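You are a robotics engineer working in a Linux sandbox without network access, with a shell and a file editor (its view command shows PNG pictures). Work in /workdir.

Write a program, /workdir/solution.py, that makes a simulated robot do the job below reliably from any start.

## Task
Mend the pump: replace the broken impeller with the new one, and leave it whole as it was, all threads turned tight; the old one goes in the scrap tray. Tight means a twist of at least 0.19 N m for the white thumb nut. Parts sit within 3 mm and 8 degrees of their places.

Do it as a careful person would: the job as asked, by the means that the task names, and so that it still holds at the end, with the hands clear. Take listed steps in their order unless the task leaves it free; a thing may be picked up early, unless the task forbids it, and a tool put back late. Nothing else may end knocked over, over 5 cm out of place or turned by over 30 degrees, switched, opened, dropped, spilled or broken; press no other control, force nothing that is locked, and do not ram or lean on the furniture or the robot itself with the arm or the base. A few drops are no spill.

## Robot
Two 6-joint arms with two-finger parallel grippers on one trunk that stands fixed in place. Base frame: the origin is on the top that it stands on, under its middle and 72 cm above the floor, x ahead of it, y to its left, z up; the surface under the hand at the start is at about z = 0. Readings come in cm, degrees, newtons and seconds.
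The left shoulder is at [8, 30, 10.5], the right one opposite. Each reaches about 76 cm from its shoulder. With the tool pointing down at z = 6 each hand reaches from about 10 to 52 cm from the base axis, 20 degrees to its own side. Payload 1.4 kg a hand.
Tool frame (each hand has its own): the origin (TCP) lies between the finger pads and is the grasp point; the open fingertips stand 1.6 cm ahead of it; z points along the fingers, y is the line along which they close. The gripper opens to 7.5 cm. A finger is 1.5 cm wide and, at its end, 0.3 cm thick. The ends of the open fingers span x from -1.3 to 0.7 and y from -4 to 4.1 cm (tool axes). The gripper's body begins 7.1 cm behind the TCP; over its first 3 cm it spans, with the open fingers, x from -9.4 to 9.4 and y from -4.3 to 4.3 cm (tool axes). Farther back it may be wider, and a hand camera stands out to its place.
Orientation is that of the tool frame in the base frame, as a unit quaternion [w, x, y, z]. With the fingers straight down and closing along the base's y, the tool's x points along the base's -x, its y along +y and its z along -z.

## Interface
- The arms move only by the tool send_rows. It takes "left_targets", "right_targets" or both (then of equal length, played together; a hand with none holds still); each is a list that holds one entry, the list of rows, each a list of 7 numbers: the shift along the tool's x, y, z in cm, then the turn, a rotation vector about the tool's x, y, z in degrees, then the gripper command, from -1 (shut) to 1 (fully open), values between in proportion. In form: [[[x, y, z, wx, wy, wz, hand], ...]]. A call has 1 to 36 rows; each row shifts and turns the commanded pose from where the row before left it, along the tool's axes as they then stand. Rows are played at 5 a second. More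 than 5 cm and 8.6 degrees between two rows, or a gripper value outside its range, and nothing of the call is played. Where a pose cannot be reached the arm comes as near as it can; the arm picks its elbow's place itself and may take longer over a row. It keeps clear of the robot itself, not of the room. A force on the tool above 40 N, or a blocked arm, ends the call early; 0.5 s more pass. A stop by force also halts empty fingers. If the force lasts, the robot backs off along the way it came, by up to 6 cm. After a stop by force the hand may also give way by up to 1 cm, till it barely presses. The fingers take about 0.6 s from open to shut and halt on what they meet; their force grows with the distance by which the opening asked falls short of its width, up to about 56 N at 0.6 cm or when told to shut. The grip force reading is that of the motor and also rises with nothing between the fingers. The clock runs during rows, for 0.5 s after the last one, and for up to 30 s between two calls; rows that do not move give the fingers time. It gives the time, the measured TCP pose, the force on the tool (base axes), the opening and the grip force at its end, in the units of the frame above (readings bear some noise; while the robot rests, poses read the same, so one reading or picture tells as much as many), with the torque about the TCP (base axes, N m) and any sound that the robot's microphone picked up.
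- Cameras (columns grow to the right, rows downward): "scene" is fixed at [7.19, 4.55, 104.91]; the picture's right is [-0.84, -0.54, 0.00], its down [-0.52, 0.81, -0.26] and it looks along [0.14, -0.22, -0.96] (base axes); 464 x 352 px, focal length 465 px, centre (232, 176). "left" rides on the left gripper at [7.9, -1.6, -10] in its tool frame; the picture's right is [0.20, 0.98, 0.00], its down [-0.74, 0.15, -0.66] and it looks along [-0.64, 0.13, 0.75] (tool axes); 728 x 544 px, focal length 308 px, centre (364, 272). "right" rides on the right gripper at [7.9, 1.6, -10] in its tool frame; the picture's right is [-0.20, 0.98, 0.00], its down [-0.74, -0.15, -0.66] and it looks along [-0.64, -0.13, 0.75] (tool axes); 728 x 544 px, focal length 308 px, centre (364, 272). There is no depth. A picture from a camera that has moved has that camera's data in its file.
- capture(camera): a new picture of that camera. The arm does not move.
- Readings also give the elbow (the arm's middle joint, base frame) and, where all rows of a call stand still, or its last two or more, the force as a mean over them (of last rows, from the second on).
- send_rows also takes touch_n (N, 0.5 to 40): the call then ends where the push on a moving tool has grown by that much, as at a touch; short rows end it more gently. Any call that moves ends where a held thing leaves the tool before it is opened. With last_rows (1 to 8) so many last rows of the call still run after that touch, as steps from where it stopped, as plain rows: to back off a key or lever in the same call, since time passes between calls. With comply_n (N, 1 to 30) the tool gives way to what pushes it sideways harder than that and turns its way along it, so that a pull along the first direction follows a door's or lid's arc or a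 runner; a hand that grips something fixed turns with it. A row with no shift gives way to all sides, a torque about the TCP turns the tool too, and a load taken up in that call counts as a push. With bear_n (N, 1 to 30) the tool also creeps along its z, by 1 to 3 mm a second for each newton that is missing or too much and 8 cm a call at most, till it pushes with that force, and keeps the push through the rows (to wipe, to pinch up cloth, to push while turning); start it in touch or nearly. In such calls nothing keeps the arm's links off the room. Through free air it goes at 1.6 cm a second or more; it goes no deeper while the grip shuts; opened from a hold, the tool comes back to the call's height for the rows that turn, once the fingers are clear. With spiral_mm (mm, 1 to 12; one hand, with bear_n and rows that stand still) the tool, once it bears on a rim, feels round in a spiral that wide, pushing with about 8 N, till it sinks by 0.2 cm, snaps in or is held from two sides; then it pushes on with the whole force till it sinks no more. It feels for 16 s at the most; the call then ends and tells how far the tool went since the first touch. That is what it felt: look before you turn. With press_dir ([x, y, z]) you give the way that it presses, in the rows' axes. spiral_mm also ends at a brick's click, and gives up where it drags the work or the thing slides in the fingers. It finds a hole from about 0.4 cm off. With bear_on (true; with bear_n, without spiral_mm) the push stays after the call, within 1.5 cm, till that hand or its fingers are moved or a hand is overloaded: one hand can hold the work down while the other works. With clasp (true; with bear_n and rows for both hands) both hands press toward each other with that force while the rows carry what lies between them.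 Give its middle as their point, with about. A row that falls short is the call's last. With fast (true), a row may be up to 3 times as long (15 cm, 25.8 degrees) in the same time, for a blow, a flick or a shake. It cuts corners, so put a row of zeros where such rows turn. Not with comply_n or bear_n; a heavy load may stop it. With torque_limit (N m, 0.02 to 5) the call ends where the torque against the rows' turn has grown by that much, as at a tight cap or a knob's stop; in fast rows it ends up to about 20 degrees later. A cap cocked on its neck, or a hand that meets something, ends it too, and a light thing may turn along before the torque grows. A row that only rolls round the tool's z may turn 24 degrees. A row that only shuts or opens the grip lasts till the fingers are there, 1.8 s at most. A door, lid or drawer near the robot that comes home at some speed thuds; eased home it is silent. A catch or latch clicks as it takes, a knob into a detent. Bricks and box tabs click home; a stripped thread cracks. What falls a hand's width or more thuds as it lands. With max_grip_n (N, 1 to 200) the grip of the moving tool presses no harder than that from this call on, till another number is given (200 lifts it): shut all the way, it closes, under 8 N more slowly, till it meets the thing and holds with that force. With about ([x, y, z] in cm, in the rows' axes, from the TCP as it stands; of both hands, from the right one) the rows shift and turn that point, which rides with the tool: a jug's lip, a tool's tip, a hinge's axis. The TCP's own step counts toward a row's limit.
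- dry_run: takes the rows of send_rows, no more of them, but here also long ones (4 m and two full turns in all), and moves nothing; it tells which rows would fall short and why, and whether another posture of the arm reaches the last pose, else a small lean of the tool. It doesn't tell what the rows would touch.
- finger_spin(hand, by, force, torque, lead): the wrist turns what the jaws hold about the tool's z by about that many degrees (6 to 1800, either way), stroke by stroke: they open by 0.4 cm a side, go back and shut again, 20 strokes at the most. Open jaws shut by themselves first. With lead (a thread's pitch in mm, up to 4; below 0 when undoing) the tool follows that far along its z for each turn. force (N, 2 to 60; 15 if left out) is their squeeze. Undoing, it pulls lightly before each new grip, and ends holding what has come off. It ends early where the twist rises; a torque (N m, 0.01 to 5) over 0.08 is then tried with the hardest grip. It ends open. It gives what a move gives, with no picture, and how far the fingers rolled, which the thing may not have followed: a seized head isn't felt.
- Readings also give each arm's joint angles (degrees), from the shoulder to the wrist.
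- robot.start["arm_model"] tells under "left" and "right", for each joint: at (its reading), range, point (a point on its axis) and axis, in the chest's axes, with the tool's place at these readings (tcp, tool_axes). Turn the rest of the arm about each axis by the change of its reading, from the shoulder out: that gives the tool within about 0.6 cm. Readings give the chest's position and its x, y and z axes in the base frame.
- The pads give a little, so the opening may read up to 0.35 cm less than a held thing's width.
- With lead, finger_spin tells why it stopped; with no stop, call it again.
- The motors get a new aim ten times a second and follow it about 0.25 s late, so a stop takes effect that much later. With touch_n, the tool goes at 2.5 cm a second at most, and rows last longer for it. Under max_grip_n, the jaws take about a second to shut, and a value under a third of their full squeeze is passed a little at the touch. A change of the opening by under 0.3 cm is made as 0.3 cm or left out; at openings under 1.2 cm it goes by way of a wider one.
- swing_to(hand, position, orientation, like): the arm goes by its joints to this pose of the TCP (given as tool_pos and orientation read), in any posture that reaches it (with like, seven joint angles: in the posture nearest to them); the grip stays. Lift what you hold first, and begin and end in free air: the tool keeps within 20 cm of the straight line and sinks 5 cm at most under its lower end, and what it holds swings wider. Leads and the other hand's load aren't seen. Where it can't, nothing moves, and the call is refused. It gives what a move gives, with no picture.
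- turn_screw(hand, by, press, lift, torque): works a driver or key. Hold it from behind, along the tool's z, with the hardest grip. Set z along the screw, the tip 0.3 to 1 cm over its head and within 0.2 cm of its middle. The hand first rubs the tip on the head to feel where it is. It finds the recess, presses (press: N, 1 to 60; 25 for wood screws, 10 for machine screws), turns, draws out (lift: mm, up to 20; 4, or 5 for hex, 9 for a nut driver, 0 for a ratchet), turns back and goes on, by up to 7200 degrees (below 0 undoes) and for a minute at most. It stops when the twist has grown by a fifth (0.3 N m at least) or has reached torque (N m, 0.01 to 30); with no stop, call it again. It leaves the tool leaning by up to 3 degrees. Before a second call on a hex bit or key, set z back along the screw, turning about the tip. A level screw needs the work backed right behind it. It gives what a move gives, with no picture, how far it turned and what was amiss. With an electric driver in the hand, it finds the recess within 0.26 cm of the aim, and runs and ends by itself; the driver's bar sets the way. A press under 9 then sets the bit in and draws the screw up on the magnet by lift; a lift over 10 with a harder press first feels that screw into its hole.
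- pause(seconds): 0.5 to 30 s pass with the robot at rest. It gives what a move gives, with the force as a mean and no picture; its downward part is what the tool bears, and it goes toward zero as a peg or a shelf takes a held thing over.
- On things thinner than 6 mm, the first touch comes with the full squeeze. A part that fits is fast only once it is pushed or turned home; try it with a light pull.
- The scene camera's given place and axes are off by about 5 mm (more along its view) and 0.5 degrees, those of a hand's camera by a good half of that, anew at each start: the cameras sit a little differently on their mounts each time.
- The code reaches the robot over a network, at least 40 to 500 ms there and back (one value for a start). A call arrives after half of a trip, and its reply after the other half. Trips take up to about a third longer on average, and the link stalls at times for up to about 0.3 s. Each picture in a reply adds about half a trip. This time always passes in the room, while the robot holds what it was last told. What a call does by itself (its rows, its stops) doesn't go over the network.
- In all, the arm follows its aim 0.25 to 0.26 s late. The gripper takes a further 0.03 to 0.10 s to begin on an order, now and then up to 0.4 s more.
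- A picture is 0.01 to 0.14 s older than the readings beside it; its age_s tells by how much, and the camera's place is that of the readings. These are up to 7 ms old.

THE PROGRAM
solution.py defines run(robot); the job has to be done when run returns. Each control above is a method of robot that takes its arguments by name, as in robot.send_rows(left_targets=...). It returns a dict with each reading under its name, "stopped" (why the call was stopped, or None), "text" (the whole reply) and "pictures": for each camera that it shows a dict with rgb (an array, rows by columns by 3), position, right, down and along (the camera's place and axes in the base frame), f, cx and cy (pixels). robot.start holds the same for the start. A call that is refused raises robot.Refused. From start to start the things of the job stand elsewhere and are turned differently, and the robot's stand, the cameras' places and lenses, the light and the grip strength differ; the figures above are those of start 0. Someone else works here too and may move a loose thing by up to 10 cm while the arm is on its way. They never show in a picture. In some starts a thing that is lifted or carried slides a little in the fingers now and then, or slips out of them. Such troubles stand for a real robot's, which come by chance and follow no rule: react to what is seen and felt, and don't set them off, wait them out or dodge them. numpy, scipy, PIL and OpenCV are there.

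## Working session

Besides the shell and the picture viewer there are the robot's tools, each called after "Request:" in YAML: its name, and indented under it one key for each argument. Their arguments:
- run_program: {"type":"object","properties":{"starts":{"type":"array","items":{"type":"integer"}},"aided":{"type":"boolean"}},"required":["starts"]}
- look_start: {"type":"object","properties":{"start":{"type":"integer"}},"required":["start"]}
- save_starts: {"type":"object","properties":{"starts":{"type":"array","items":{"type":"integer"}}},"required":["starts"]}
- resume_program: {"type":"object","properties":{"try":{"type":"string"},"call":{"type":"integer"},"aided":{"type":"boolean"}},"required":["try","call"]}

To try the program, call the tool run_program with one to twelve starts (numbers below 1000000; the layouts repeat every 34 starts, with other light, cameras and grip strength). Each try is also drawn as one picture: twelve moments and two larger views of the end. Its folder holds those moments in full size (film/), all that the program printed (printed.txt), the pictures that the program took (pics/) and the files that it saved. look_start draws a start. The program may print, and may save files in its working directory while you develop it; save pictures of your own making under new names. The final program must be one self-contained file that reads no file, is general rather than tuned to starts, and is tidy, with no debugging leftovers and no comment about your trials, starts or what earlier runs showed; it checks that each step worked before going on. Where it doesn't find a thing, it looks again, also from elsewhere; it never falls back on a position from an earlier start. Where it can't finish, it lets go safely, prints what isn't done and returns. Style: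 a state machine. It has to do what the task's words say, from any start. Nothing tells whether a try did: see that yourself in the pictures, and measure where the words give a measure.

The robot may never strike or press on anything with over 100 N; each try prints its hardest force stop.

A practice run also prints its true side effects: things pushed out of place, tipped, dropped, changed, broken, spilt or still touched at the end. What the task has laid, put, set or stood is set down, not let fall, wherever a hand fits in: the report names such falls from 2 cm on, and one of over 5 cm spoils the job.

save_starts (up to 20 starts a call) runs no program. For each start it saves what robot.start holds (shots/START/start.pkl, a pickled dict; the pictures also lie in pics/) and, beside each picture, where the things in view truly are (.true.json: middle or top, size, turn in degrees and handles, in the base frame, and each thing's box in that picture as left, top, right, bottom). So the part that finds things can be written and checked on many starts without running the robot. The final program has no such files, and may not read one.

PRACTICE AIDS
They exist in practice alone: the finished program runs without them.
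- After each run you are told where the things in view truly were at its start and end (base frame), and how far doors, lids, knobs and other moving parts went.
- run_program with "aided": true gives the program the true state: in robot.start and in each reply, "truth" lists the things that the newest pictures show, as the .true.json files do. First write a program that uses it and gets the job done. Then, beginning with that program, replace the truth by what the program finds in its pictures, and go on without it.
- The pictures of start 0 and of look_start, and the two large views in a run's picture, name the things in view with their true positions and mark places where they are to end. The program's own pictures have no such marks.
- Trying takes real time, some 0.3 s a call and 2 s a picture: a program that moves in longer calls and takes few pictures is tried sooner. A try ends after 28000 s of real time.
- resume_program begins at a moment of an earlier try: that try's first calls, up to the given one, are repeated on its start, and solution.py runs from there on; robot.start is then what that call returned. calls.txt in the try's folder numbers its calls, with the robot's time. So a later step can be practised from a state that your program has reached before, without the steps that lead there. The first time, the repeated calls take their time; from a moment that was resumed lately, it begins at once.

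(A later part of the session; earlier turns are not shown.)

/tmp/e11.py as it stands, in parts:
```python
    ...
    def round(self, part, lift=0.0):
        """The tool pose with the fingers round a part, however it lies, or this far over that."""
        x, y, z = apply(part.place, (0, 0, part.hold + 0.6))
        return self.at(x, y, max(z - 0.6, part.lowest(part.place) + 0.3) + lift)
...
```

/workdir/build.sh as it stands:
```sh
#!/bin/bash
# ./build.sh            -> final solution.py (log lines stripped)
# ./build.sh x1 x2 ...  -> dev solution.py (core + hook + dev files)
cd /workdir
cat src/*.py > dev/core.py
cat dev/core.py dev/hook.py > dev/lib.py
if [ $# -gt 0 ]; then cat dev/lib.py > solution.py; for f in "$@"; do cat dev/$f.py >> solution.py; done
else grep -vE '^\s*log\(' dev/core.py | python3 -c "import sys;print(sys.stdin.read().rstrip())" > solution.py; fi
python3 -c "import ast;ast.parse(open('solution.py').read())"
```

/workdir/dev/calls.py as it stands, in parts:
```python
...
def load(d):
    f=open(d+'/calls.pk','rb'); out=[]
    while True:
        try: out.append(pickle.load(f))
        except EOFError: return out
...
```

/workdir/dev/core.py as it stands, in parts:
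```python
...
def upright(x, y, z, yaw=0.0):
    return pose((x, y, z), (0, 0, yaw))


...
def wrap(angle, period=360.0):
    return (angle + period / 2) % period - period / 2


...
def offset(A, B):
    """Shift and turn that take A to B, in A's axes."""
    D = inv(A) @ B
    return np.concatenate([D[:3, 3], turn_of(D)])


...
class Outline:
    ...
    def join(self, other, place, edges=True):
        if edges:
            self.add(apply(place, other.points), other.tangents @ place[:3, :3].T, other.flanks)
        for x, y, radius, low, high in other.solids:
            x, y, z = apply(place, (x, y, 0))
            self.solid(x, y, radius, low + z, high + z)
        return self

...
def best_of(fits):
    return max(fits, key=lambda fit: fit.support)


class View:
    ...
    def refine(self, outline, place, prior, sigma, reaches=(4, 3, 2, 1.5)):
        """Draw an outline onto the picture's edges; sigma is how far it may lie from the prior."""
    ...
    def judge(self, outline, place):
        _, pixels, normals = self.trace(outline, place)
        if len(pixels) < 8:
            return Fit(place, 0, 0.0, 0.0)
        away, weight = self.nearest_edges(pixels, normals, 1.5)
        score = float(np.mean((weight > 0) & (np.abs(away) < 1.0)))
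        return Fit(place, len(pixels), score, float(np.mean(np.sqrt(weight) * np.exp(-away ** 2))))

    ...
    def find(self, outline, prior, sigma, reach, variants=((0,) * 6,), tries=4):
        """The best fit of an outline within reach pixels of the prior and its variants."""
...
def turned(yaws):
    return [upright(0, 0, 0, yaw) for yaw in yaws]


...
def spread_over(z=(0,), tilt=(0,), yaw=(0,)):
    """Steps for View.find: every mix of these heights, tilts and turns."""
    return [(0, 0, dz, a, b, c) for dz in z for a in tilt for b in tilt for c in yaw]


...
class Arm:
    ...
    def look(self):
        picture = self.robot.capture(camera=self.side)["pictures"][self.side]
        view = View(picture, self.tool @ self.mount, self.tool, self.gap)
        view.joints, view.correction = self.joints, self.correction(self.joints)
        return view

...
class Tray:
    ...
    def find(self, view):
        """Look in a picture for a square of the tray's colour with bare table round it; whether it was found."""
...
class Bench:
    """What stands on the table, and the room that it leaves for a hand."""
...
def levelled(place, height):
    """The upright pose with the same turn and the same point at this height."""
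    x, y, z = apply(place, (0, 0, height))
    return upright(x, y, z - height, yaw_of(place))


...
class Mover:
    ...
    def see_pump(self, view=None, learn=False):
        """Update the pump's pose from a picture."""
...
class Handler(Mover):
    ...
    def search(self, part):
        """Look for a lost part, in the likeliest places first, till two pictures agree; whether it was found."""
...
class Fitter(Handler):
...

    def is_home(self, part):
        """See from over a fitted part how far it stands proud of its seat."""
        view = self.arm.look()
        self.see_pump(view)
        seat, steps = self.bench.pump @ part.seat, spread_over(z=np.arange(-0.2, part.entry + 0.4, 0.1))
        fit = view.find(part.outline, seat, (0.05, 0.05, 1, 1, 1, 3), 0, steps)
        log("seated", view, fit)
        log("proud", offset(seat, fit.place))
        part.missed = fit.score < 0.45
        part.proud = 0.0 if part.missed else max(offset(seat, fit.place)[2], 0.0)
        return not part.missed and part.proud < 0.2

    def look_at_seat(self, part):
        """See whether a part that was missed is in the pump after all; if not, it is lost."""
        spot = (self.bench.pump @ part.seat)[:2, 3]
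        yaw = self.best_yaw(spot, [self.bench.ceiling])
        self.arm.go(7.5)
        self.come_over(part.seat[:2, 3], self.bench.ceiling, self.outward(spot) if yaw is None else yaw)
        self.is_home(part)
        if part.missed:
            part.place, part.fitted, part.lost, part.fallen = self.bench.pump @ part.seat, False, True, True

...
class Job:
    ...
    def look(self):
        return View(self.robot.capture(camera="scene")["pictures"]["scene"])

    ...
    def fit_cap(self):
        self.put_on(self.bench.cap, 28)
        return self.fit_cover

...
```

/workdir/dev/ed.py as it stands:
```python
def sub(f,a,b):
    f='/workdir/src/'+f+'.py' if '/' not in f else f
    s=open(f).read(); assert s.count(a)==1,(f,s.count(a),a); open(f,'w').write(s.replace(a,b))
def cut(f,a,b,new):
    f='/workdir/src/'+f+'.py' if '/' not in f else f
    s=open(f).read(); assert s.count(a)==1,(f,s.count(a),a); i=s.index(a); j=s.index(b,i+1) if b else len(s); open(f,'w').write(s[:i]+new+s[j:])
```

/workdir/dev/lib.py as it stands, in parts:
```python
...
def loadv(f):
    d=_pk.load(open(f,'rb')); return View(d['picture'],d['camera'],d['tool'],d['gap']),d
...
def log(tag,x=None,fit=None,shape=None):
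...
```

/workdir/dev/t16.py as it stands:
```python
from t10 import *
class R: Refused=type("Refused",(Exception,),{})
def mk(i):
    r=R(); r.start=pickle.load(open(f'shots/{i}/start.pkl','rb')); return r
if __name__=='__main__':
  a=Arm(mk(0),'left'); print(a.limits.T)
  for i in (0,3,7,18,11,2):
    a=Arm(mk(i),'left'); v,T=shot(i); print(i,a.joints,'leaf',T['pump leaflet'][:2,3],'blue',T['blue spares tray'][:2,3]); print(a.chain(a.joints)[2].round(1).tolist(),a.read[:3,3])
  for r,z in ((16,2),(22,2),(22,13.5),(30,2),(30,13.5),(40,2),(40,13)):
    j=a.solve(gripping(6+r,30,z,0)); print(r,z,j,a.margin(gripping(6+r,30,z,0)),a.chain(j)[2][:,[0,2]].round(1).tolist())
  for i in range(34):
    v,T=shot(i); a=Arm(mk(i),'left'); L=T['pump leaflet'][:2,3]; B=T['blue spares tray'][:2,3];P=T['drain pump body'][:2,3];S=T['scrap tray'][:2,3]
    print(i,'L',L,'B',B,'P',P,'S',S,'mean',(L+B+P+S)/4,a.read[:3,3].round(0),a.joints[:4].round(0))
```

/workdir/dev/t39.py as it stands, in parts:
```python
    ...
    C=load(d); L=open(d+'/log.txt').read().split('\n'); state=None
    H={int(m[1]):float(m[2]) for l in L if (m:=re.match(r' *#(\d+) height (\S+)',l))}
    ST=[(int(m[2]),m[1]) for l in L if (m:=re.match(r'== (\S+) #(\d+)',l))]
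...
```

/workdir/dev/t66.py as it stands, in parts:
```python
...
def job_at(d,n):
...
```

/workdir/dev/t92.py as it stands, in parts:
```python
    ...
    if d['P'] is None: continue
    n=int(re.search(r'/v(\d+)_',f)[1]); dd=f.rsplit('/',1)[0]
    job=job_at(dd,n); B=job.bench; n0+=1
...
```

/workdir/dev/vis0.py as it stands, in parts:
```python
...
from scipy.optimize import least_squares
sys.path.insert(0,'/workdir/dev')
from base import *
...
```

View /workdir/runs/039_start2050/film.png

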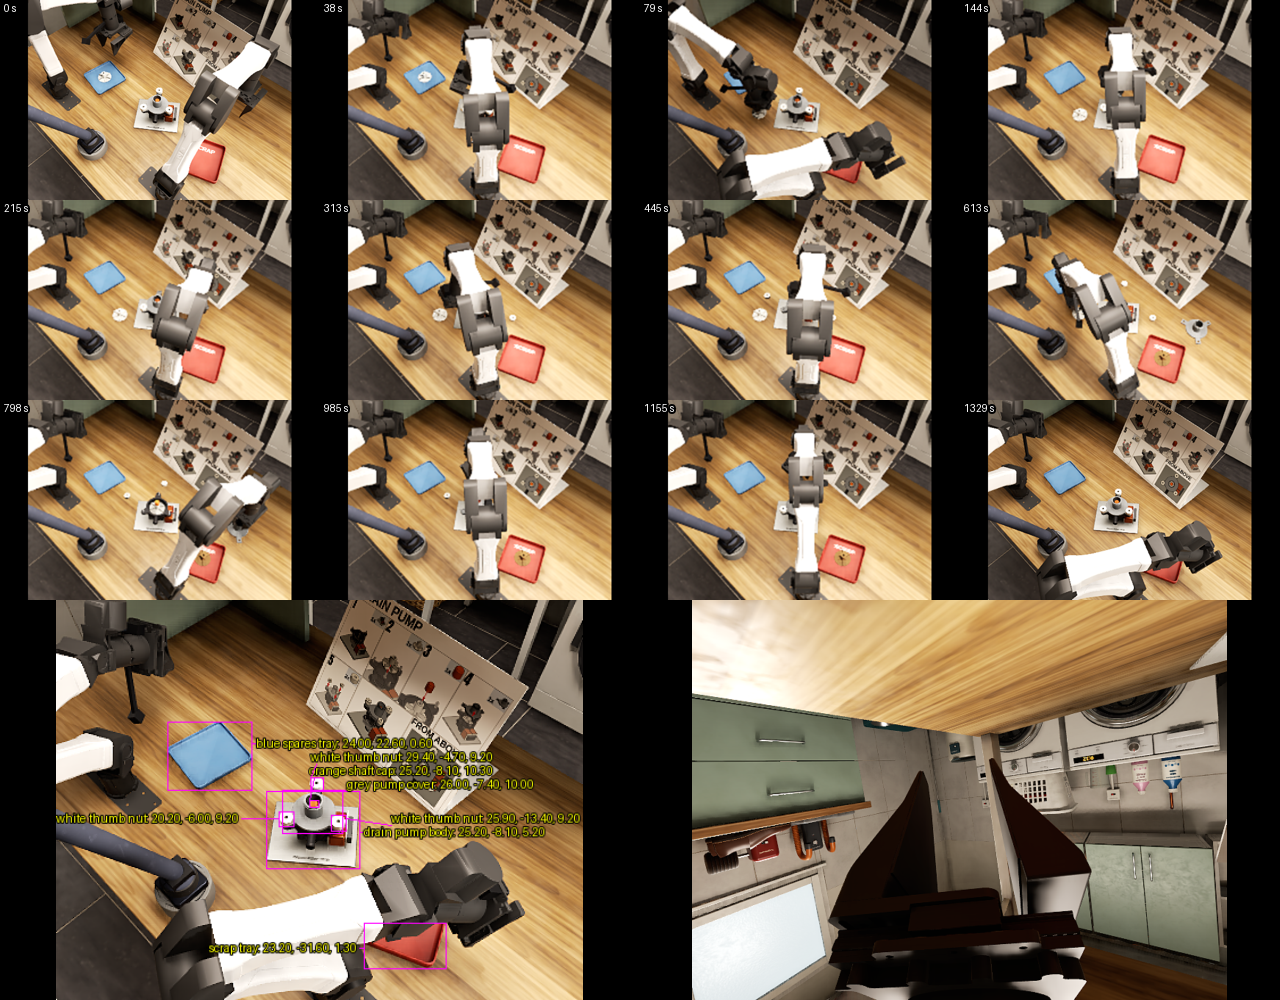

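```bash
cd /workdir && awk '/== fit_new_impeller/{f=1} /== fit_cover/{f=0} f' runs/039_start2050/log.txt | grep -v "made out" | cut -c1-190 | sed -n 1,75p
```

```text
== fit_new_impeller #208 t=594.0
  #211 see new impeller 0.68 n=170 (16.10 3.69 0.18 | 0.2 -0.3 73.6) | 
  #213 see new impeller 0.69 n=166 (16.06 3.70 0.18 | 0.6 -0.3 73.7) | 
  #216 t=611.0 shut (16.10 3.71 1.80 | 0.2 -0.0 63.5) lag=[-0.15  0.03 -0.38] F=[0.5 1.9 5.7] Tz=0.03 gap=1.63   | 
  #219 see load 0.69 n=133 (19.83 1.07 13.20 | 0.5 -0.7 71.5) | 
  #219   firm (0.53, 0.52, array([ 0.01,  0.  , -0.05, -0.02, -0.06,  0.19]))
  #221 see load 0.59 n=133 (25.50 -8.14 13.27 | -0.2 -0.0 66.6) | 
  #221   firm (0.49, 0.5, array([-0.02, -0.03, -0.02, -0.  , -0.02,  0.3 ]))
  #221 see pump 0.90 n=164 (25.53 -7.88 0.12 | -0.1 0.1 -53.0) | 
  #225 see load 0.75 n=133 (25.56 -7.91 11.25 | -0.0 0.1 66.8) | 
  #225   firm (0.59, 0.58, array([-0.02, -0.02, -0.02,  0.  , -0.05,  0.45]))
  #225 see pump 0.90 n=152 (25.43 -7.90 0.08 | -0.1 0.2 -52.9) | 
  #225 lined (array([ 0.03, -0.1 ,  4.67,  0.04,  0.04, -0.24]), 625.3)
  #229 see load 0.75 n=133 (25.51 -7.97 10.80 | -0.0 0.1 66.9) | 
  #229   firm (0.59, 0.58, array([-0.01, -0.03, -0.03, -0.01, -0.04,  0.45]))
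  #229 see pump 0.91 n=151 (25.45 -7.92 0.10 | -0.1 0.1 -52.9) | 
  #229 lined (array([-0.04, -0.07,  4.2 ,  0.04,  0.04, -0.19]), 630.3)
  #232 sunk (array([-0.06,  0.03,  3.67,  0.02,  0.05, -0.09]), array([2.2, 2.4, 0.9]))
  #233 t=637.4 press (25.45 -7.85 10.72 | 0.3 -0.0 56.4) lag=[-0.16  0.12 -0.19] F=[1.9 1.4 0.9] Tz=0.0 gap=1.63   | 
  #233 height 2.45
  #234 t=640.9 press (25.42 -7.85 8.11 | 0.6 -0.3 56.4) lag=[-0.14  0.1  -0.3 ] F=[-3.1 -2.4  4. ] Tz=-0.03 gap=1.63   | 
  #234 height -0.15
  #236 see pump 0.91 n=193 (25.35 -7.89 0.07 | -0.2 -0.0 -52.7) | 
  #236 see seated 0.54 n=167 (25.34 -7.88 6.57 | -0.2 -0.1 -53.7) | 
  #236 proud [ 0.02 -0.01 -0.    0.01 -0.22 -1.01]
== fit_cap #236 t=644.3
  #239 pic cap
fit_cap: the cap is not where it was
== back_off #239 t=650.5
== put_in_order #241 t=655.8
  #244 see search 0.84 n=55 (36.45 15.51 0.04 | -0.0 -0.0 -108.9) | 
  #246 see search 0.84 n=55 (36.48 15.36 0.04 | -0.0 -0.0 -108.9) | 
== fit_cap #246 t=667.4
  #253 see cap 0.74 n=54 (35.76 15.07 -0.09 | -0.0 -0.0 -108.9) | 
  #255 see cap 0.78 n=54 (35.93 14.98 -0.33 | -0.0 -0.0 -108.9) | 
  #258 t=702.3 shut (35.99 14.98 0.16 | -0.0 -0.4 -25.3) lag=[-0.39 -0.32 -0.39] F=[1.3 0.4 3.6] Tz=0.01 gap=1.55   | 
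  #261 see load 0.88 n=34 (33.62 6.57 2.31 | -0.0 0.2 -122.9) | 
  #261   firm (0.69, 0.73, array([ 0.23, -0.15, -0.22,  0.  ,  0.01, -0.  ]))
  #263 t=713.3 touch (33.35 6.76 0.18 | -0.4 -0.7 -38.6) lag=[-0.54 -0.14 -0.38] F=[ 0.  -0.4  4.8] Tz=-0.04 gap=1.55   | 
  #264 t=714.8 touch (33.34 6.72 0.21 | -0.5 -0.8 -38.7) lag=[-0. -0. -0.] F=[-0.1 -1.   1.8] Tz=-0.05 gap=1.55 stopped in row 4 (left hand): the force on the tool changed by as much  | 
  #266 see cap 0.81 n=54 (33.42 6.78 -0.25 | 0.0 -0.0 -122.3) | 
  #273 trim [-0.73 -0.29  0.1   0.73 -0.79  1.01]
  #276 see cap 0.89 n=54 (33.61 6.91 0.16 | 0.0 -0.0 -122.3) | 
  #278 see cap 0.91 n=54 (33.52 6.92 0.15 | -0.0 -0.0 -122.3) | 
  #280 t=750.8 shut (33.44 6.87 0.57 | -0.1 0.2 3.7) lag=[ 0.25  0.09 -0.12] F=[-3.9 -4.7  0. ] Tz=0.0 gap=1.55   | 
  #283 see load 0.79 n=33 (25.58 -7.83 12.91 | -0.2 -0.3 -53.3) | 
  #283   firm (0.67, 0.69, array([ 0.01,  0.1 , -0.15, -0.02,  0.01, -0.  ]))
  #283 see pump 0.91 n=224 (25.49 -7.90 0.05 | -0.1 -0.1 -53.1) | 
  #287 see load 0.82 n=33 (25.38 -8.07 11.19 | -0.2 0.1 -53.2) | 
  #287   firm (0.68, 0.74, array([-0.03, -0.02, -0.05, -0.03, -0.  ,  0.  ]))
  #287 see pump 0.86 n=201 (25.46 -7.92 0.07 | -0.2 -0.1 -53.1) | 
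  #287 lined (array([ 0.1 , -0.16,  1.62, -0.21, -0.08, -0.14]), 762.2)
  #292 see load 0.82 n=33 (25.43 -7.89 10.56 | 0.0 -0.0 -53.1) | 
  #292   firm (0.65, 0.72, array([-0.02, -0.  , -0.07, -0.03, -0.  , -0.  ]))
  #292 see pump 0.90 n=192 (25.40 -7.86 0.05 | -0.1 -0.0 -53.0) | 
  #292 lined (array([ 0.05, -0.  ,  1.01,  0.03,  0.03, -0.13]), 768.3)
  #295 sunk (array([ 0.  , -0.07,  0.53, -0.08, -0.1 , -0.04]), array([1. , 0.5, 1.4]))
  #296 t=775.2 press (25.31 -7.96 10.19 | -0.3 -0.1 73.0) lag=[ 0.13  0.28 -0.2 ] F=[-1.6 -2.3  5.1] Tz=-0.01 gap=1.55   | 
  #296 height 0.16
  #297 t=777.4 press (25.18 -8.16 9.47 | -0.1 -0.1 73.0) lag=[ 0.25  0.47 -1.08] F=[-2.4 -2.1 25.9] Tz=-0.02 gap=1.55  {'heard': 'snap'} | 
  #297 height -0.56
  #299 see pump 0.87 n=191 (25.39 -7.86 0.04 | -0.2 -0.1 -52.9) | 
  #299 see seated 0.76 n=54 (25.36 -7.85 9.53 | 0.0 -0.1 -52.9) | 
  #299 proud [ 0.   -0.01 -0.01  0.1  -0.04  0.  ]
```

```bash
cd /workdir && cat > dev/t93.py <<'E'
from t66 import *
B=Bench()
for d in sorted(glob.glob('runs/03[479]_start*')):
    L=open(d+'/log.txt').read()
    m=re.search(r'== fit_cap.*?== fit_cover #(\d+)',L,re.S)
    if not m: continue
    n=int(m[1]); out=[]
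    h=re.findall(r'height (\S+)',m[0])
    seats=sorted(glob.glob(d+'/v*_seated.pkl')); seats=[s for s in seats if int(re.search(r'/v(\d+)_',s)[1])<=n][-2:]
    for s in seats:
        v,_=loadv(s); P=loadv(s.replace('seated','pump'))[1]['P']
        seat=levelled(P,9)@B.new.seat
        fits=[v.refine(B.new.outline,seat@upright(0,0,0,y),seat@upright(0,0,0,y),(0.05,0.05,0.1,0.5,0.5,3),(2,1.5)) for y in range(-30,30,3)]
        b=best_of(fits); out.append(round(wrap(offset(seat,b.place)[5],60),1))
    print(d[5:],out,h[-1],'bear' if 'holding' in L else '')
E
timeout 550 python3 dev/t93.py
```

```text
034_start1022 [np.float64(-0.9), np.float64(-1.1)] -0.55 
034_start1024 [np.float64(-1.5), np.float64(-1.3)] -0.6 
034_start1029 [np.float64(-4.0), np.float64(-4.5)] -0.53 
034_start1032 [np.float64(0.0), np.float64(-0.0)] -0.59 bear
034_start1036 [np.float64(-0.9), np.float64(-0.8)] -0.57 
034_start1039 [np.float64(-1.7), np.float64(-1.7)] -0.51 bear
034_start1042 [np.float64(-0.6), np.float64(-1.6)] -0.78 
034_start1045 [np.float64(-5.0), np.float64(-4.8)] -0.41 
034_start1047 [np.float64(1.4), np.float64(1.2)] -0.64 bear
034_start1050 [np.float64(-0.6), np.float64(-0.4)] -0.51 bear
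034_start1052 [np.float64(-0.1), np.float64(-0.2)] -0.5 
034_start1053 [np.float64(-0.4), np.float64(-0.7)] -0.56 
037_start1020 [np.float64(0.1), np.float64(0.5)] -0.36 bear
037_start1021 [np.float64(-0.7), np.float64(-0.7)] -0.63 
037_start1023 [np.float64(0.0), np.float64(-0.2)] -0.59 
037_start1026 [np.float64(-0.8), np.float64(-0.7)] -0.52 
037_start1028 [np.float64(-0.2), np.float64(0.4)] -0.39 bear
037_start1029 [np.float64(-0.3), np.float64(-0.1)] -0.62 
037_start1031 [np.float64(-0.9), np.float64(-0.8)] -0.5 
037_start1033 [np.float64(-0.1), np.float64(-0.0)] -0.78 bear
037_start1037 [np.float64(-0.3), np.float64(-0.1)] -0.91 
037_start1042 [np.float64(0.8), np.float64(0.7)] -0.56 
037_start1046 [np.float64(-0.5), np.float64(-1.5)] -0.53 
037_start1052 [np.float64(0.5), np.float64(0.7)] -0.49 bear
039_start2045 [np.float64(-0.4), np.float64(-0.4)] -0.44 
039_start2047 [np.float64(0.3), np.float64(-0.2)] -0.54 bear
039_start2050 [np.float64(-7.5), np.float64(-7.4)] -0.56 bear
039_start2054 [np.float64(-0.1), np.float64(0.1)] -0.67 
039_start2055 [np.float64(0.5), np.float64(0.6)] -0.51 
039_start2058 [np.float64(-0.1), np.float64(0.2)] -0.83 
039_start2060 [np.float64(-0.1), np.float64(0.1)] -0.54 
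039_start2061 [np.float64(-0.3), np.float64(-0.5)] -0.37 
039_start2063 [np.float64(0.8), np.float64(1.0)] -0.69 bear
039_start2064 [np.float64(-0.6), np.float64(-0.6)] -0.76 
039_start2068 [np.float64(1.1), np.float64(0.9)] -0.73 
039_start2069 [np.float64(-0.1), np.float64(0.3)] -0.6 
```

```bash
cd /workdir && cat > dev/t94.py <<'E'
from t66 import *
B=Bench()
for d in ['runs/039_start2050','runs/034_start1029','runs/034_start1045','runs/039_start2054','runs/039_start2060']:
    L=open(d+'/log.txt').read()
    m=re.search(r'== fit_new_impeller #(\d+).*?== fit_cap #(\d+)',L,re.S); a,b=int(m[1]),int(m[2])
    out=[]
    for s in sorted(glob.glob(d+'/v*_load.pkl')+glob.glob(d+'/v*_new_impeller.pkl')+glob.glob(d+'/v*_seated.pkl')):
        n=int(re.search(r'/v(\d+)_',s)[1])
        if not a<n<=b: continue
        v,D=loadv(s); P=D['P']
        fits=[v.refine(B.new.outline,P@upright(0,0,0,y),P@upright(0,0,0,y),(0.1,0.1,0.1,0.5,0.5,3),(2,1.5)) for y in range(-30,30,3)]
        f=best_of(fits); out.append(f"{s.split('/')[-1][:9]} {wrap(offset(P,f.place)[5],60):.1f} ({v.judge(B.new.outline,P).support:.2f}>{f.support:.2f})")
    print(d[5:],' | '.join(out))
E
timeout 550 python3 dev/t94.py; cd dev; python3 show.py 2 "../runs/039_start2050/v229_load.pkl:new:130" "../runs/039_start2050/v236_seated.pkl:new:110"
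```

```text
039_start2050 v211_new_ -0.0 (0.54>0.54) | v213_new_ 0.2 (0.57>0.57) | v219_load 0.2 (0.53>0.53) | v221_load 0.2 (0.49>0.51) | v225_load 0.2 (0.59>0.58) | v229_load 0.2 (0.59>0.58) | v236_seat -6.6 (0.43>0.57)
034_start1029 v221_new_ 0.1 (0.54>0.56) | v223_new_ 0.2 (0.54>0.56) | v233_load 0.0 (0.53>0.54) | v235_load 0.6 (0.38>0.52) | v243_load 0.6 (0.37>0.50) | v250_load 0.4 (0.35>0.38) | v257_load 0.1 (0.50>0.51) | v258_load 0.4 (0.53>0.54) | v271_load 0.3 (0.39>0.52) | v278_load 0.6 (0.36>0.46) | v285_load 0.1 (0.50>0.52) | v290_load 0.1 (0.46>0.54) | v304_load -0.3 (0.42>0.53) | v311_load 0.1 (0.45>0.53) | v318_load 0.6 (0.37>0.50) | v321_load 0.0 (0.46>0.55) | v339_load 0.2 (0.46>0.54) | v346_load -0.1 (0.49>0.55) | v353_load -0.1 (0.46>0.55) | v357_load -0.1 (0.46>0.54) | v367_load -0.3 (0.52>0.55) | v371_new_ 0.0 (0.54>0.57) | v374_new_ 0.1 (0.56>0.57) | v376_new_ -0.1 (0.53>0.54) | v386_load -0.0 (0.51>0.55) | v388_load -0.2 (0.47>0.51) | v396_load -0.5 (0.43>0.55) | v403_load -0.3 (0.47>0.53) | v410_load 0.1 (0.46>0.56) | v412_load 0.1 (0.43>0.56) | v427_load 0.5 (0.42>0.50) | v434_load 0.5 (0.43>0.48) | v441_load 1.5 (0.39>0.56) | v448_load 1.8 (0.38>0.59) | v465_load 3.4 (0.34>0.55) | v472_load -0.5 (0.30>0.35) | v479_load 3.0 (0.34>0.55) | v484_load 2.9 (0.37>0.59) | v495_load -0.2 (0.49>0.52) | v499_new_ 0.3 (0.54>0.56) | v502_new_ 0.2 (0.55>0.56) | v504_new_ -0.1 (0.55>0.59) | v509_load 0.3 (0.53>0.55) | v511_load 0.1 (0.52>0.61) | v519_load 0.1 (0.53>0.60) | v526_load 0.2 (0.56>0.60) | v533_load -0.2 (0.54>0.58) | v536_load -0.2 (0.54>0.60) | v549_load 0.1 (0.56>0.60) | v556_load -0.1 (0.52>0.60) | v563_load -0.3 (0.55>0.59) | v567_load -0.3 (0.57>0.62) | v578_load 0.3 (0.56>0.58) | v582_new_ 0.1 (0.52>0.53) | v585_new_ 0.1 (0.55>0.56) | v587_new_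 0.1 (0.59>0.59) | v597_load -0.2 (0.54>0.54) | v599_load -0.5 (0.49>0.55) | v607_load -0.9 (0.47>0.54) | v614_load -0.5 (0.45>0.54) | v621_load -2.7 (0.29>0.36) | v624_load -1.3 (0.50>0.53) | v636_load -7.7 (0.32>0.40) | v640_new_ -1.3 (0.45>0.48) | v643_new_ 0.0 (0.55>0.56) | v645_new_ -0.1 (0.54>0.58) | v655_load 1.9 (0.35>0.43) | v657_load 5.9 (0.30>0.35) | v665_load 2.9 (0.31>0.35) | v672_load 2.8 (0.30>0.35) | v679_load 5.8 (0.30>0.34) | v682_load 5.9 (0.31>0.35) | v693_load 1.2 (0.37>0.42) | v697_new_ -0.0 (0.52>0.55) | v700_new_ 0.1 (0.58>0.58) | v702_new_ 0.4 (0.52>0.56) | v712_load 0.1 (0.55>0.56) | v714_load 0.3 (0.48>0.56) | v722_load 0.3 (0.43>0.56) | v729_load 0.4 (0.44>0.54) | v736_load 0.9 (0.45>0.52) | v737_load 0.5 (0.45>0.55) | v751_load 0.1 (0.47>0.53) | v758_load -2.7 (0.24>0.36) | v765_load 1.6 (0.43>0.54) | v766_load 4.8 (0.25>0.36) | v779_load 0.0 (0.46>0.56) | v786_load 5.7 (0.24>0.33) | v793_load 0.1 (0.47>0.56) | v795_load 0.1 (0.31>0.36) | v807_load 2.6 (0.32>0.40) | v811_new_ -0.1 (0.52>0.55) | v814_new_ -0.2 (0.57>0.58) | v816_new_ -0.3 (0.53>0.54) | v826_load 0.2 (0.55>0.57) | v828_load 0.2 (0.45>0.54) | v836_load -0.3 (0.49>0.51) | v843_load -0.3 (0.49>0.53) | v845_load -0.4 (0.47>0.52) | v851_seat -0.2 (0.52>0.53)
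034_start1045 v193_new_ -0.2 (0.58>0.60) | v195_new_ 0.1 (0.58>0.61) | v200_load -0.5 (0.55>0.65) | v202_load -0.4 (0.61>0.67) | v205_load -0.5 (0.57>0.64) | v210_load -0.5 (0.58>0.65) | v217_seat -0.2 (0.57>0.58)
039_start2054 v193_new_ 0.0 (0.60>0.60) | v195_new_ -0.1 (0.62>0.62) | v201_load 0.0 (0.57>0.57) | v203_load 0.0 (0.57>0.57) | v206_load 0.0 (0.60>0.59) | v211_load 0.1 (0.58>0.57) | v218_seat 0.1 (0.58>0.58)
039_start2060 v193_new_ -0.1 (0.62>0.63) | v195_new_ -0.0 (0.63>0.63) | v201_load 0.3 (0.62>0.62) | v203_load 0.0 (0.65>0.65) | v207_load -0.3 (0.65>0.65) | v211_load 0.1 (0.63>0.63) | v218_seat 0.1 (0.58>0.59)
```

View /tmp/m.png

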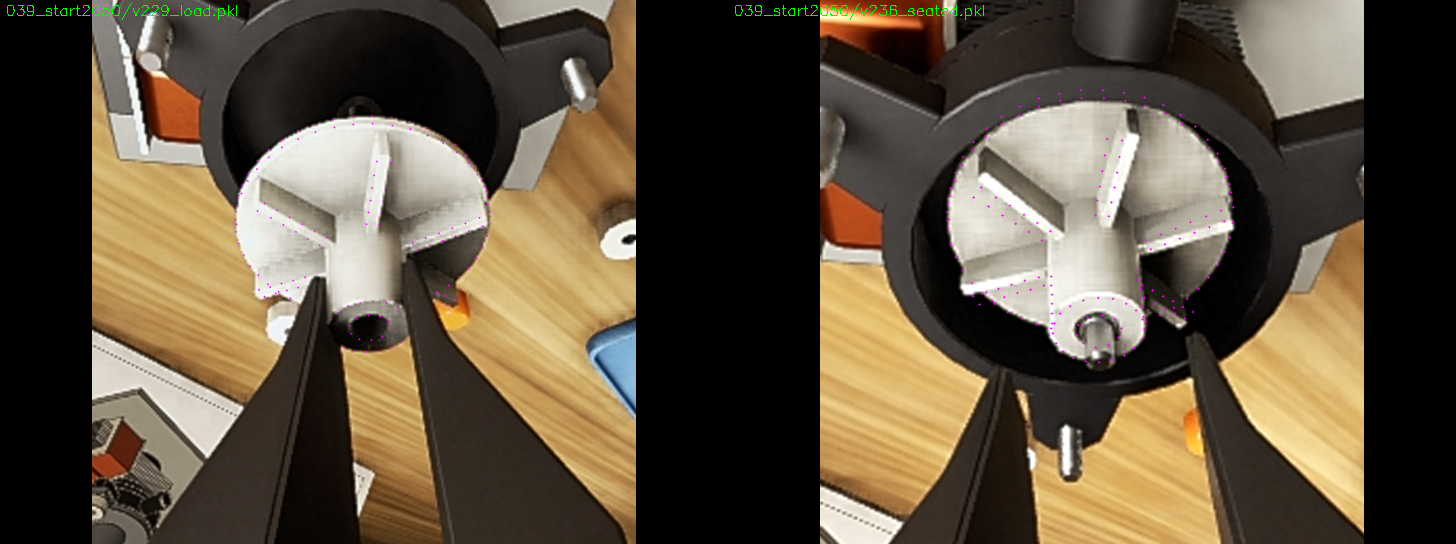

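```bash
cd /workdir && cat > dev/t95.py <<'E'
import pickle,glob,sys
for d in sorted(glob.glob(sys.argv[1])):
    f=open(d+'/calls.pk','rb'); keys={}; fmax=0
    try:
        while True:
            n,name,k,o,_=pickle.load(f)
            for a,b in o.items():
                if not a.startswith(('clock','left_','right_','chest','truth','stopped','right joints','left joints')):
                    if a=='heard': keys.setdefault('heard',[]).append((n,b))
                    else: keys.setdefault(a[:50],(n,str(b)[:40]))
            s=o.get('stopped')
            if s and 'changed by as much' not in s and 'torque' not in s: keys.setdefault('STOP',[]).append((n,s[:90]))
    except EOFError: pass
    print(d[5:],keys)
E
python3 dev/t95.py 'runs/039_start*' | cut -c1-420
python3 - <<'E'
import sys; sys.path.insert(0,'/workdir/dev')
from ed import *
cut('f3_fitter','    def is_home(self, part):','    def look_at_seat','''    def is_home(self, part):
        """See from over a fitted part how far it stands proud of its seat, and how far it is turned."""
        view = self.arm.look()
        self.see_pump(view)
        seat, turns = self.bench.pump @ part.seat, range(-30, 30, 5) if part is self.bench.new else (0,)
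        steps = spread_over(z=np.arange(-0.2, part.entry + 0.4, 0.1), yaw=turns)
        fit = view.find(part.outline, seat, (0.05, 0.05, 1, 1, 1, 3 if len(turns) == 1 else 15), 0, steps)
        log("seated", view, fit)
        log("proud", offset(seat, fit.place))
        *_, rise, _, _, turn = offset(seat, fit.place)
        part.missed = fit.score < 0.45
        part.proud = 0.0 if part.missed else max(rise, 0.0)
        return not part.missed and part.proud < 0.2 and (part.small or abs(wrap(turn, 60)) < 6)

''')
E
./build.sh xa; cat > dev/t96.py <<'E'
from t66 import *
import time
for d in sorted(glob.glob('runs/03[4789]_start*')):
    L=open(d+'/log.txt').read()
    m=re.search(r'== fit_cap #(\d+)',L)
    if not m: continue
    s=f'{d}/v{int(m[1]):03d}_seated.pkl'
    try: v,_=loadv(s)
    except Exception: continue
    job=job_at(d,int(m[1])+1); w=job.main; job.bench.pump=levelled(loadv(s.replace('seated','pump'))[1]['P'],9)
    w.arm.look=lambda:v; w.see_pump=lambda v:None
    o=io.StringIO(); t=time.time()
    with contextlib.redirect_stdout(o): r=w.is_home(job.bench.new)
    print(d[5:],r,re.findall(r'seated (\S+)',o.getvalue()),re.findall(r'proud (.*)',o.getvalue())[0],round(time.time()-t,1))
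E
timeout 500 python3 dev/t96.py | awk '{print}' | cut -c1-110
```

```text
039_start2045 {'taken': (1, ''), 'heard': [(180, 'pop'), (258, 'snap')]}
039_start2047 {'taken': (1, ''), 'STOP': [(122, 'stopped in row 9 (right hand): the held thing left the tool; the commanded pose is now the')], 'heard': [(170, 'pop'), (270, 'snap')], 'the right tool went since the first touch': (251, '[0.17, -0.03, -0.01]')}
039_start2050 {'taken': (1, ''), 'heard': [(180, 'pop'), (297, 'snap')]}
039_start2054 {'taken': (1, ''), 'heard': [(163, 'pop'), (248, 'snap')]}
039_start2055 {'taken': (1, ''), 'heard': [(140, 'pop'), (227, 'snap')]}
039_start2058 {'taken': (1, ''), 'heard': [(169, 'pop'), (248, 'snap')]}
039_start2060 {'taken': (1, ''), 'heard': [(165, 'pop'), (241, 'snap')]}
039_start2061 {'taken': (1, ''), 'heard': [(145, 'pop'), (230, 'snap')]}
039_start2063 {'taken': (1, ''), 'heard': [(187, 'pop'), (264, 'snap')], 'the right tool went since the first touch': (334, '[0.03, 0.12, 0.0]')}
039_start2064 {'taken': (1, ''), 'heard': [(163, 'pop'), (240, 'snap')]}
039_start2068 {'taken': (1, ''), 'heard': [(165, 'pop'), (242, 'snap')]}
039_start2069 {'taken': (1, ''), 'heard': [(163, 'pop'), (241, 'snap')]}Traceback (most recent call last):
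  File "/workdir/dev/t96.py", line 13, in <module>
    with contextlib.redirect_stdout(o): r=w.is_home(job.bench.new)
                                          ~~~~~~~~~^^^^^^^^^^^^^^^
  File "/workdir/dev/lib.py", line 1992, in is_home
    log("seated", view, fit)
    ~~~^^^^^^^^^^^^^^^^^^^^^
  File "/workdir/dev/lib.py", line 2457, in log
    print(f"  #{_N[0]} see {tag} {fit.score:.2f} n={fit.count} {f6(fit.place)} | {tshort(near=fit.place[:3,3])}" if fit else f"  #{_N[0]} pic {tag}")
                                                                                  ~~~~~~^^^^^^^^^^^^^^^^^^^^^^
  File "/workdir/dev/lib.py", line 2451, in tshort
    T=_SPY[0].truth or []
      ^^^^^^^^^^^^^
AttributeError: 'NoneType' object has no attribute 'truth'
```

```bash
cd /workdir && sed -i 's/^import time/import time,types; lib._SPY[0]=types.SimpleNamespace(truth=None)/' dev/t96.py && timeout 500 python3 dev/t96.py | cut -c1-100
```

```text
034_start1022 True ['0.56'] [-0.02  0.04 -0.03 -0.16  0.03 -0.95] 0.9
034_start1024 True ['0.68'] [ 0.02 -0.02  0.05  0.35 -0.08 -1.55] 0.8
034_start1029 True ['0.68'] [-0.02  0.05 -0.01  0.42  0.36 -4.19] 0.8
034_start1032 True ['0.60'] [-0.   -0.02  0.02  0.6  -0.04 -0.04] 0.8
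034_start1036 True ['0.73'] [-0.02  0.02 -0.06  0.11 -0.08 -0.82] 0.8
034_start1039 True ['0.73'] [ 0.03 -0.01 -0.02  0.01 -0.32 -1.81] 0.9
034_start1042 True ['0.63'] [ 0.03  0.01  0.03  0.11 -0.04 -1.11] 0.9
034_start1045 True ['0.74'] [ 0.05  0.01  0.02  0.17 -0.14 -5.04] 0.9
034_start1047 True ['0.65'] [-0.01  0.    0.02  0.29  0.16  1.4 ] 0.8
034_start1050 True ['0.74'] [ 0.01  0.03  0.05 -0.33 -0.31 -0.53] 0.8
034_start1052 True ['0.68'] [-0.03  0.02  0.    0.26  0.45 -0.13] 0.9
034_start1053 True ['0.68'] [ 0.04 -0.02  0.08  0.18 -0.31 -0.7 ] 0.8
037_start1020 True ['0.77'] [ 0.04  0.   -0.    0.34 -0.23  0.09] 0.8
037_start1021 True ['0.61'] [ 0.02 -0.02  0.13  0.17 -0.17 -0.34] 0.9
037_start1023 True ['0.69'] [-0.01 -0.04  0.05  0.16  0.16  0.07] 0.9
037_start1026 True ['0.70'] [ 0.04  0.   -0.02  0.02 -0.27 -0.76] 0.8
037_start1028 True ['0.67'] [ 0.01 -0.02  0.01  0.17 -0.55 -0.2 ] 0.8
037_start1029 True ['0.72'] [-0.02  0.02  0.01  0.1   0.39 -0.15] 0.8
037_start1031 True ['0.73'] [ 0.02  0.02  0.1   0.42  0.4  -0.95] 0.8
037_start1033 True ['0.79'] [ 0.03  0.01  0.03  0.2  -0.44 -0.17] 0.8
037_start1037 True ['0.67'] [ 0.01  0.01  0.09  0.33  0.16 -0.36] 0.8
037_start1042 True ['0.67'] [ 0.03 -0.02  0.05 -0.06 -0.17  0.62] 0.8
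037_start1046 True ['0.68'] [-0.    0.02 -0.    0.71 -0.11 -0.89] 0.9
037_start1052 True ['0.77'] [-0.01  0.01 -0.03  0.07  0.31  0.43] 0.8
038_start415 True ['0.65'] [-0.   -0.04  0.02  0.01  0.16  0.2 ] 0.8
038_start443 True ['0.66'] [ 0.03 -0.01  0.    0.4  -0.03 -0.74] 0.8
038_start450 True ['0.67'] [-0.    0.05  0.   -0.17 -0.26  0.28] 0.8
038_start455 True ['0.72'] [ 0.05  0.01  0.04  0.25 -0.34  0.84] 0.8
038_start462 True ['0.71'] [ 0.02 -0.01  0.05 -0.13  0.42  1.02] 0.8
038_start467 True ['0.68'] [-0.01 -0.02  0.02  0.15  0.11 -0.11] 0.8
038_start469 True ['0.52'] [ 0.05  0.01 -0.03 -0.23 -0.29 -2.49] 0.8
038_start470 True ['0.73'] [-0.   -0.01  0.01  0.17  0.13  0.64] 0.9
038_start471 True ['0.67'] [ 0.03 -0.01  0.07  0.5  -0.36  0.36] 0.9
038_start473 True ['0.77'] [-0.02 -0.04  0.02 -0.02  0.33  0.87] 0.9
038_start475 True ['0.59'] [-0.02 -0.01  0.06  0.53  0.06  0.44] 0.8
039_start2045 True ['0.70'] [ 0.04  0.02  0.01  0.35 -0.22 -0.5 ] 0.8
039_start2047 True ['0.73'] [ 0.01  0.01 -0.01  0.05  0.17  0.26] 0.8
039_start2050 False ['0.71'] [ 0.02 -0.01 -0.03  0.27  0.   -7.43] 0.8
039_start2054 True ['0.70'] [-0.01 -0.02  0.02  0.3  -0.01 -0.16] 0.8
039_start2055 True ['0.71'] [ 0.02 -0.   -0.02  0.17  0.31  0.54] 0.8
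039_start2058 True ['0.68'] [-0.03  0.02  0.02  0.11 -0.01 -0.1 ] 0.8
039_start2060 True ['0.73'] [-0.01  0.02  0.    0.15  0.06  0.17] 0.8
039_start2061 True ['0.71'] [ 0.01  0.02 -0.    0.21  0.17 -0.34] 0.8
039_start2063 True ['0.68'] [ 0.03 -0.01  0.03  0.24 -0.36  0.71] 0.8
039_start2064 True ['0.68'] [ 0.02  0.02  0.05  0.34  0.01 -0.63] 0.8
039_start2068 True ['0.70'] [ 0.02 -0.01 -0.    0.31 -0.02  1.13] 0.8
039_start2069 True ['0.69'] [ 0.02  0.02  0.02  0.23 -0.18 -0.02] 0.8
```

```bash
cd /workdir && python3 - <<'E'
import sys; sys.path.insert(0,'/workdir/dev')
from ed import *
sub('f3_fitter',"(0.05, 0.05, 1, 1, 1, 3 if len(turns) == 1 else 15)","(0.05, 0.05, 1, 1, 1, 15)")
E
./build.sh xa; timeout 500 python3 dev/mock.py 2 30 2>&1 | tail -12 | cut -c1-260; cp -r src old/src_run040
```

```text
2 sim 1189s calls 497 cpu 36s apart 1.3 shelf 3.3 The wrist reads 0.42 N m on thumb nut 1. | The wrist reads 0.42 N m on thumb nut 2. | The wrist reads 0.42 N m on thumb nut 3. | The pump is mended. |  []  [] []
30 sim 1088s calls 445 cpu 35s apart 2.5 shelf 2.9 The wrist reads 0.42 N m on thumb nut 1. | The wrist reads 0.42 N m on thumb nut 2. | The wrist reads 0.42 N m on thumb nut 3. | The pump is mended. |  []  [] []
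```

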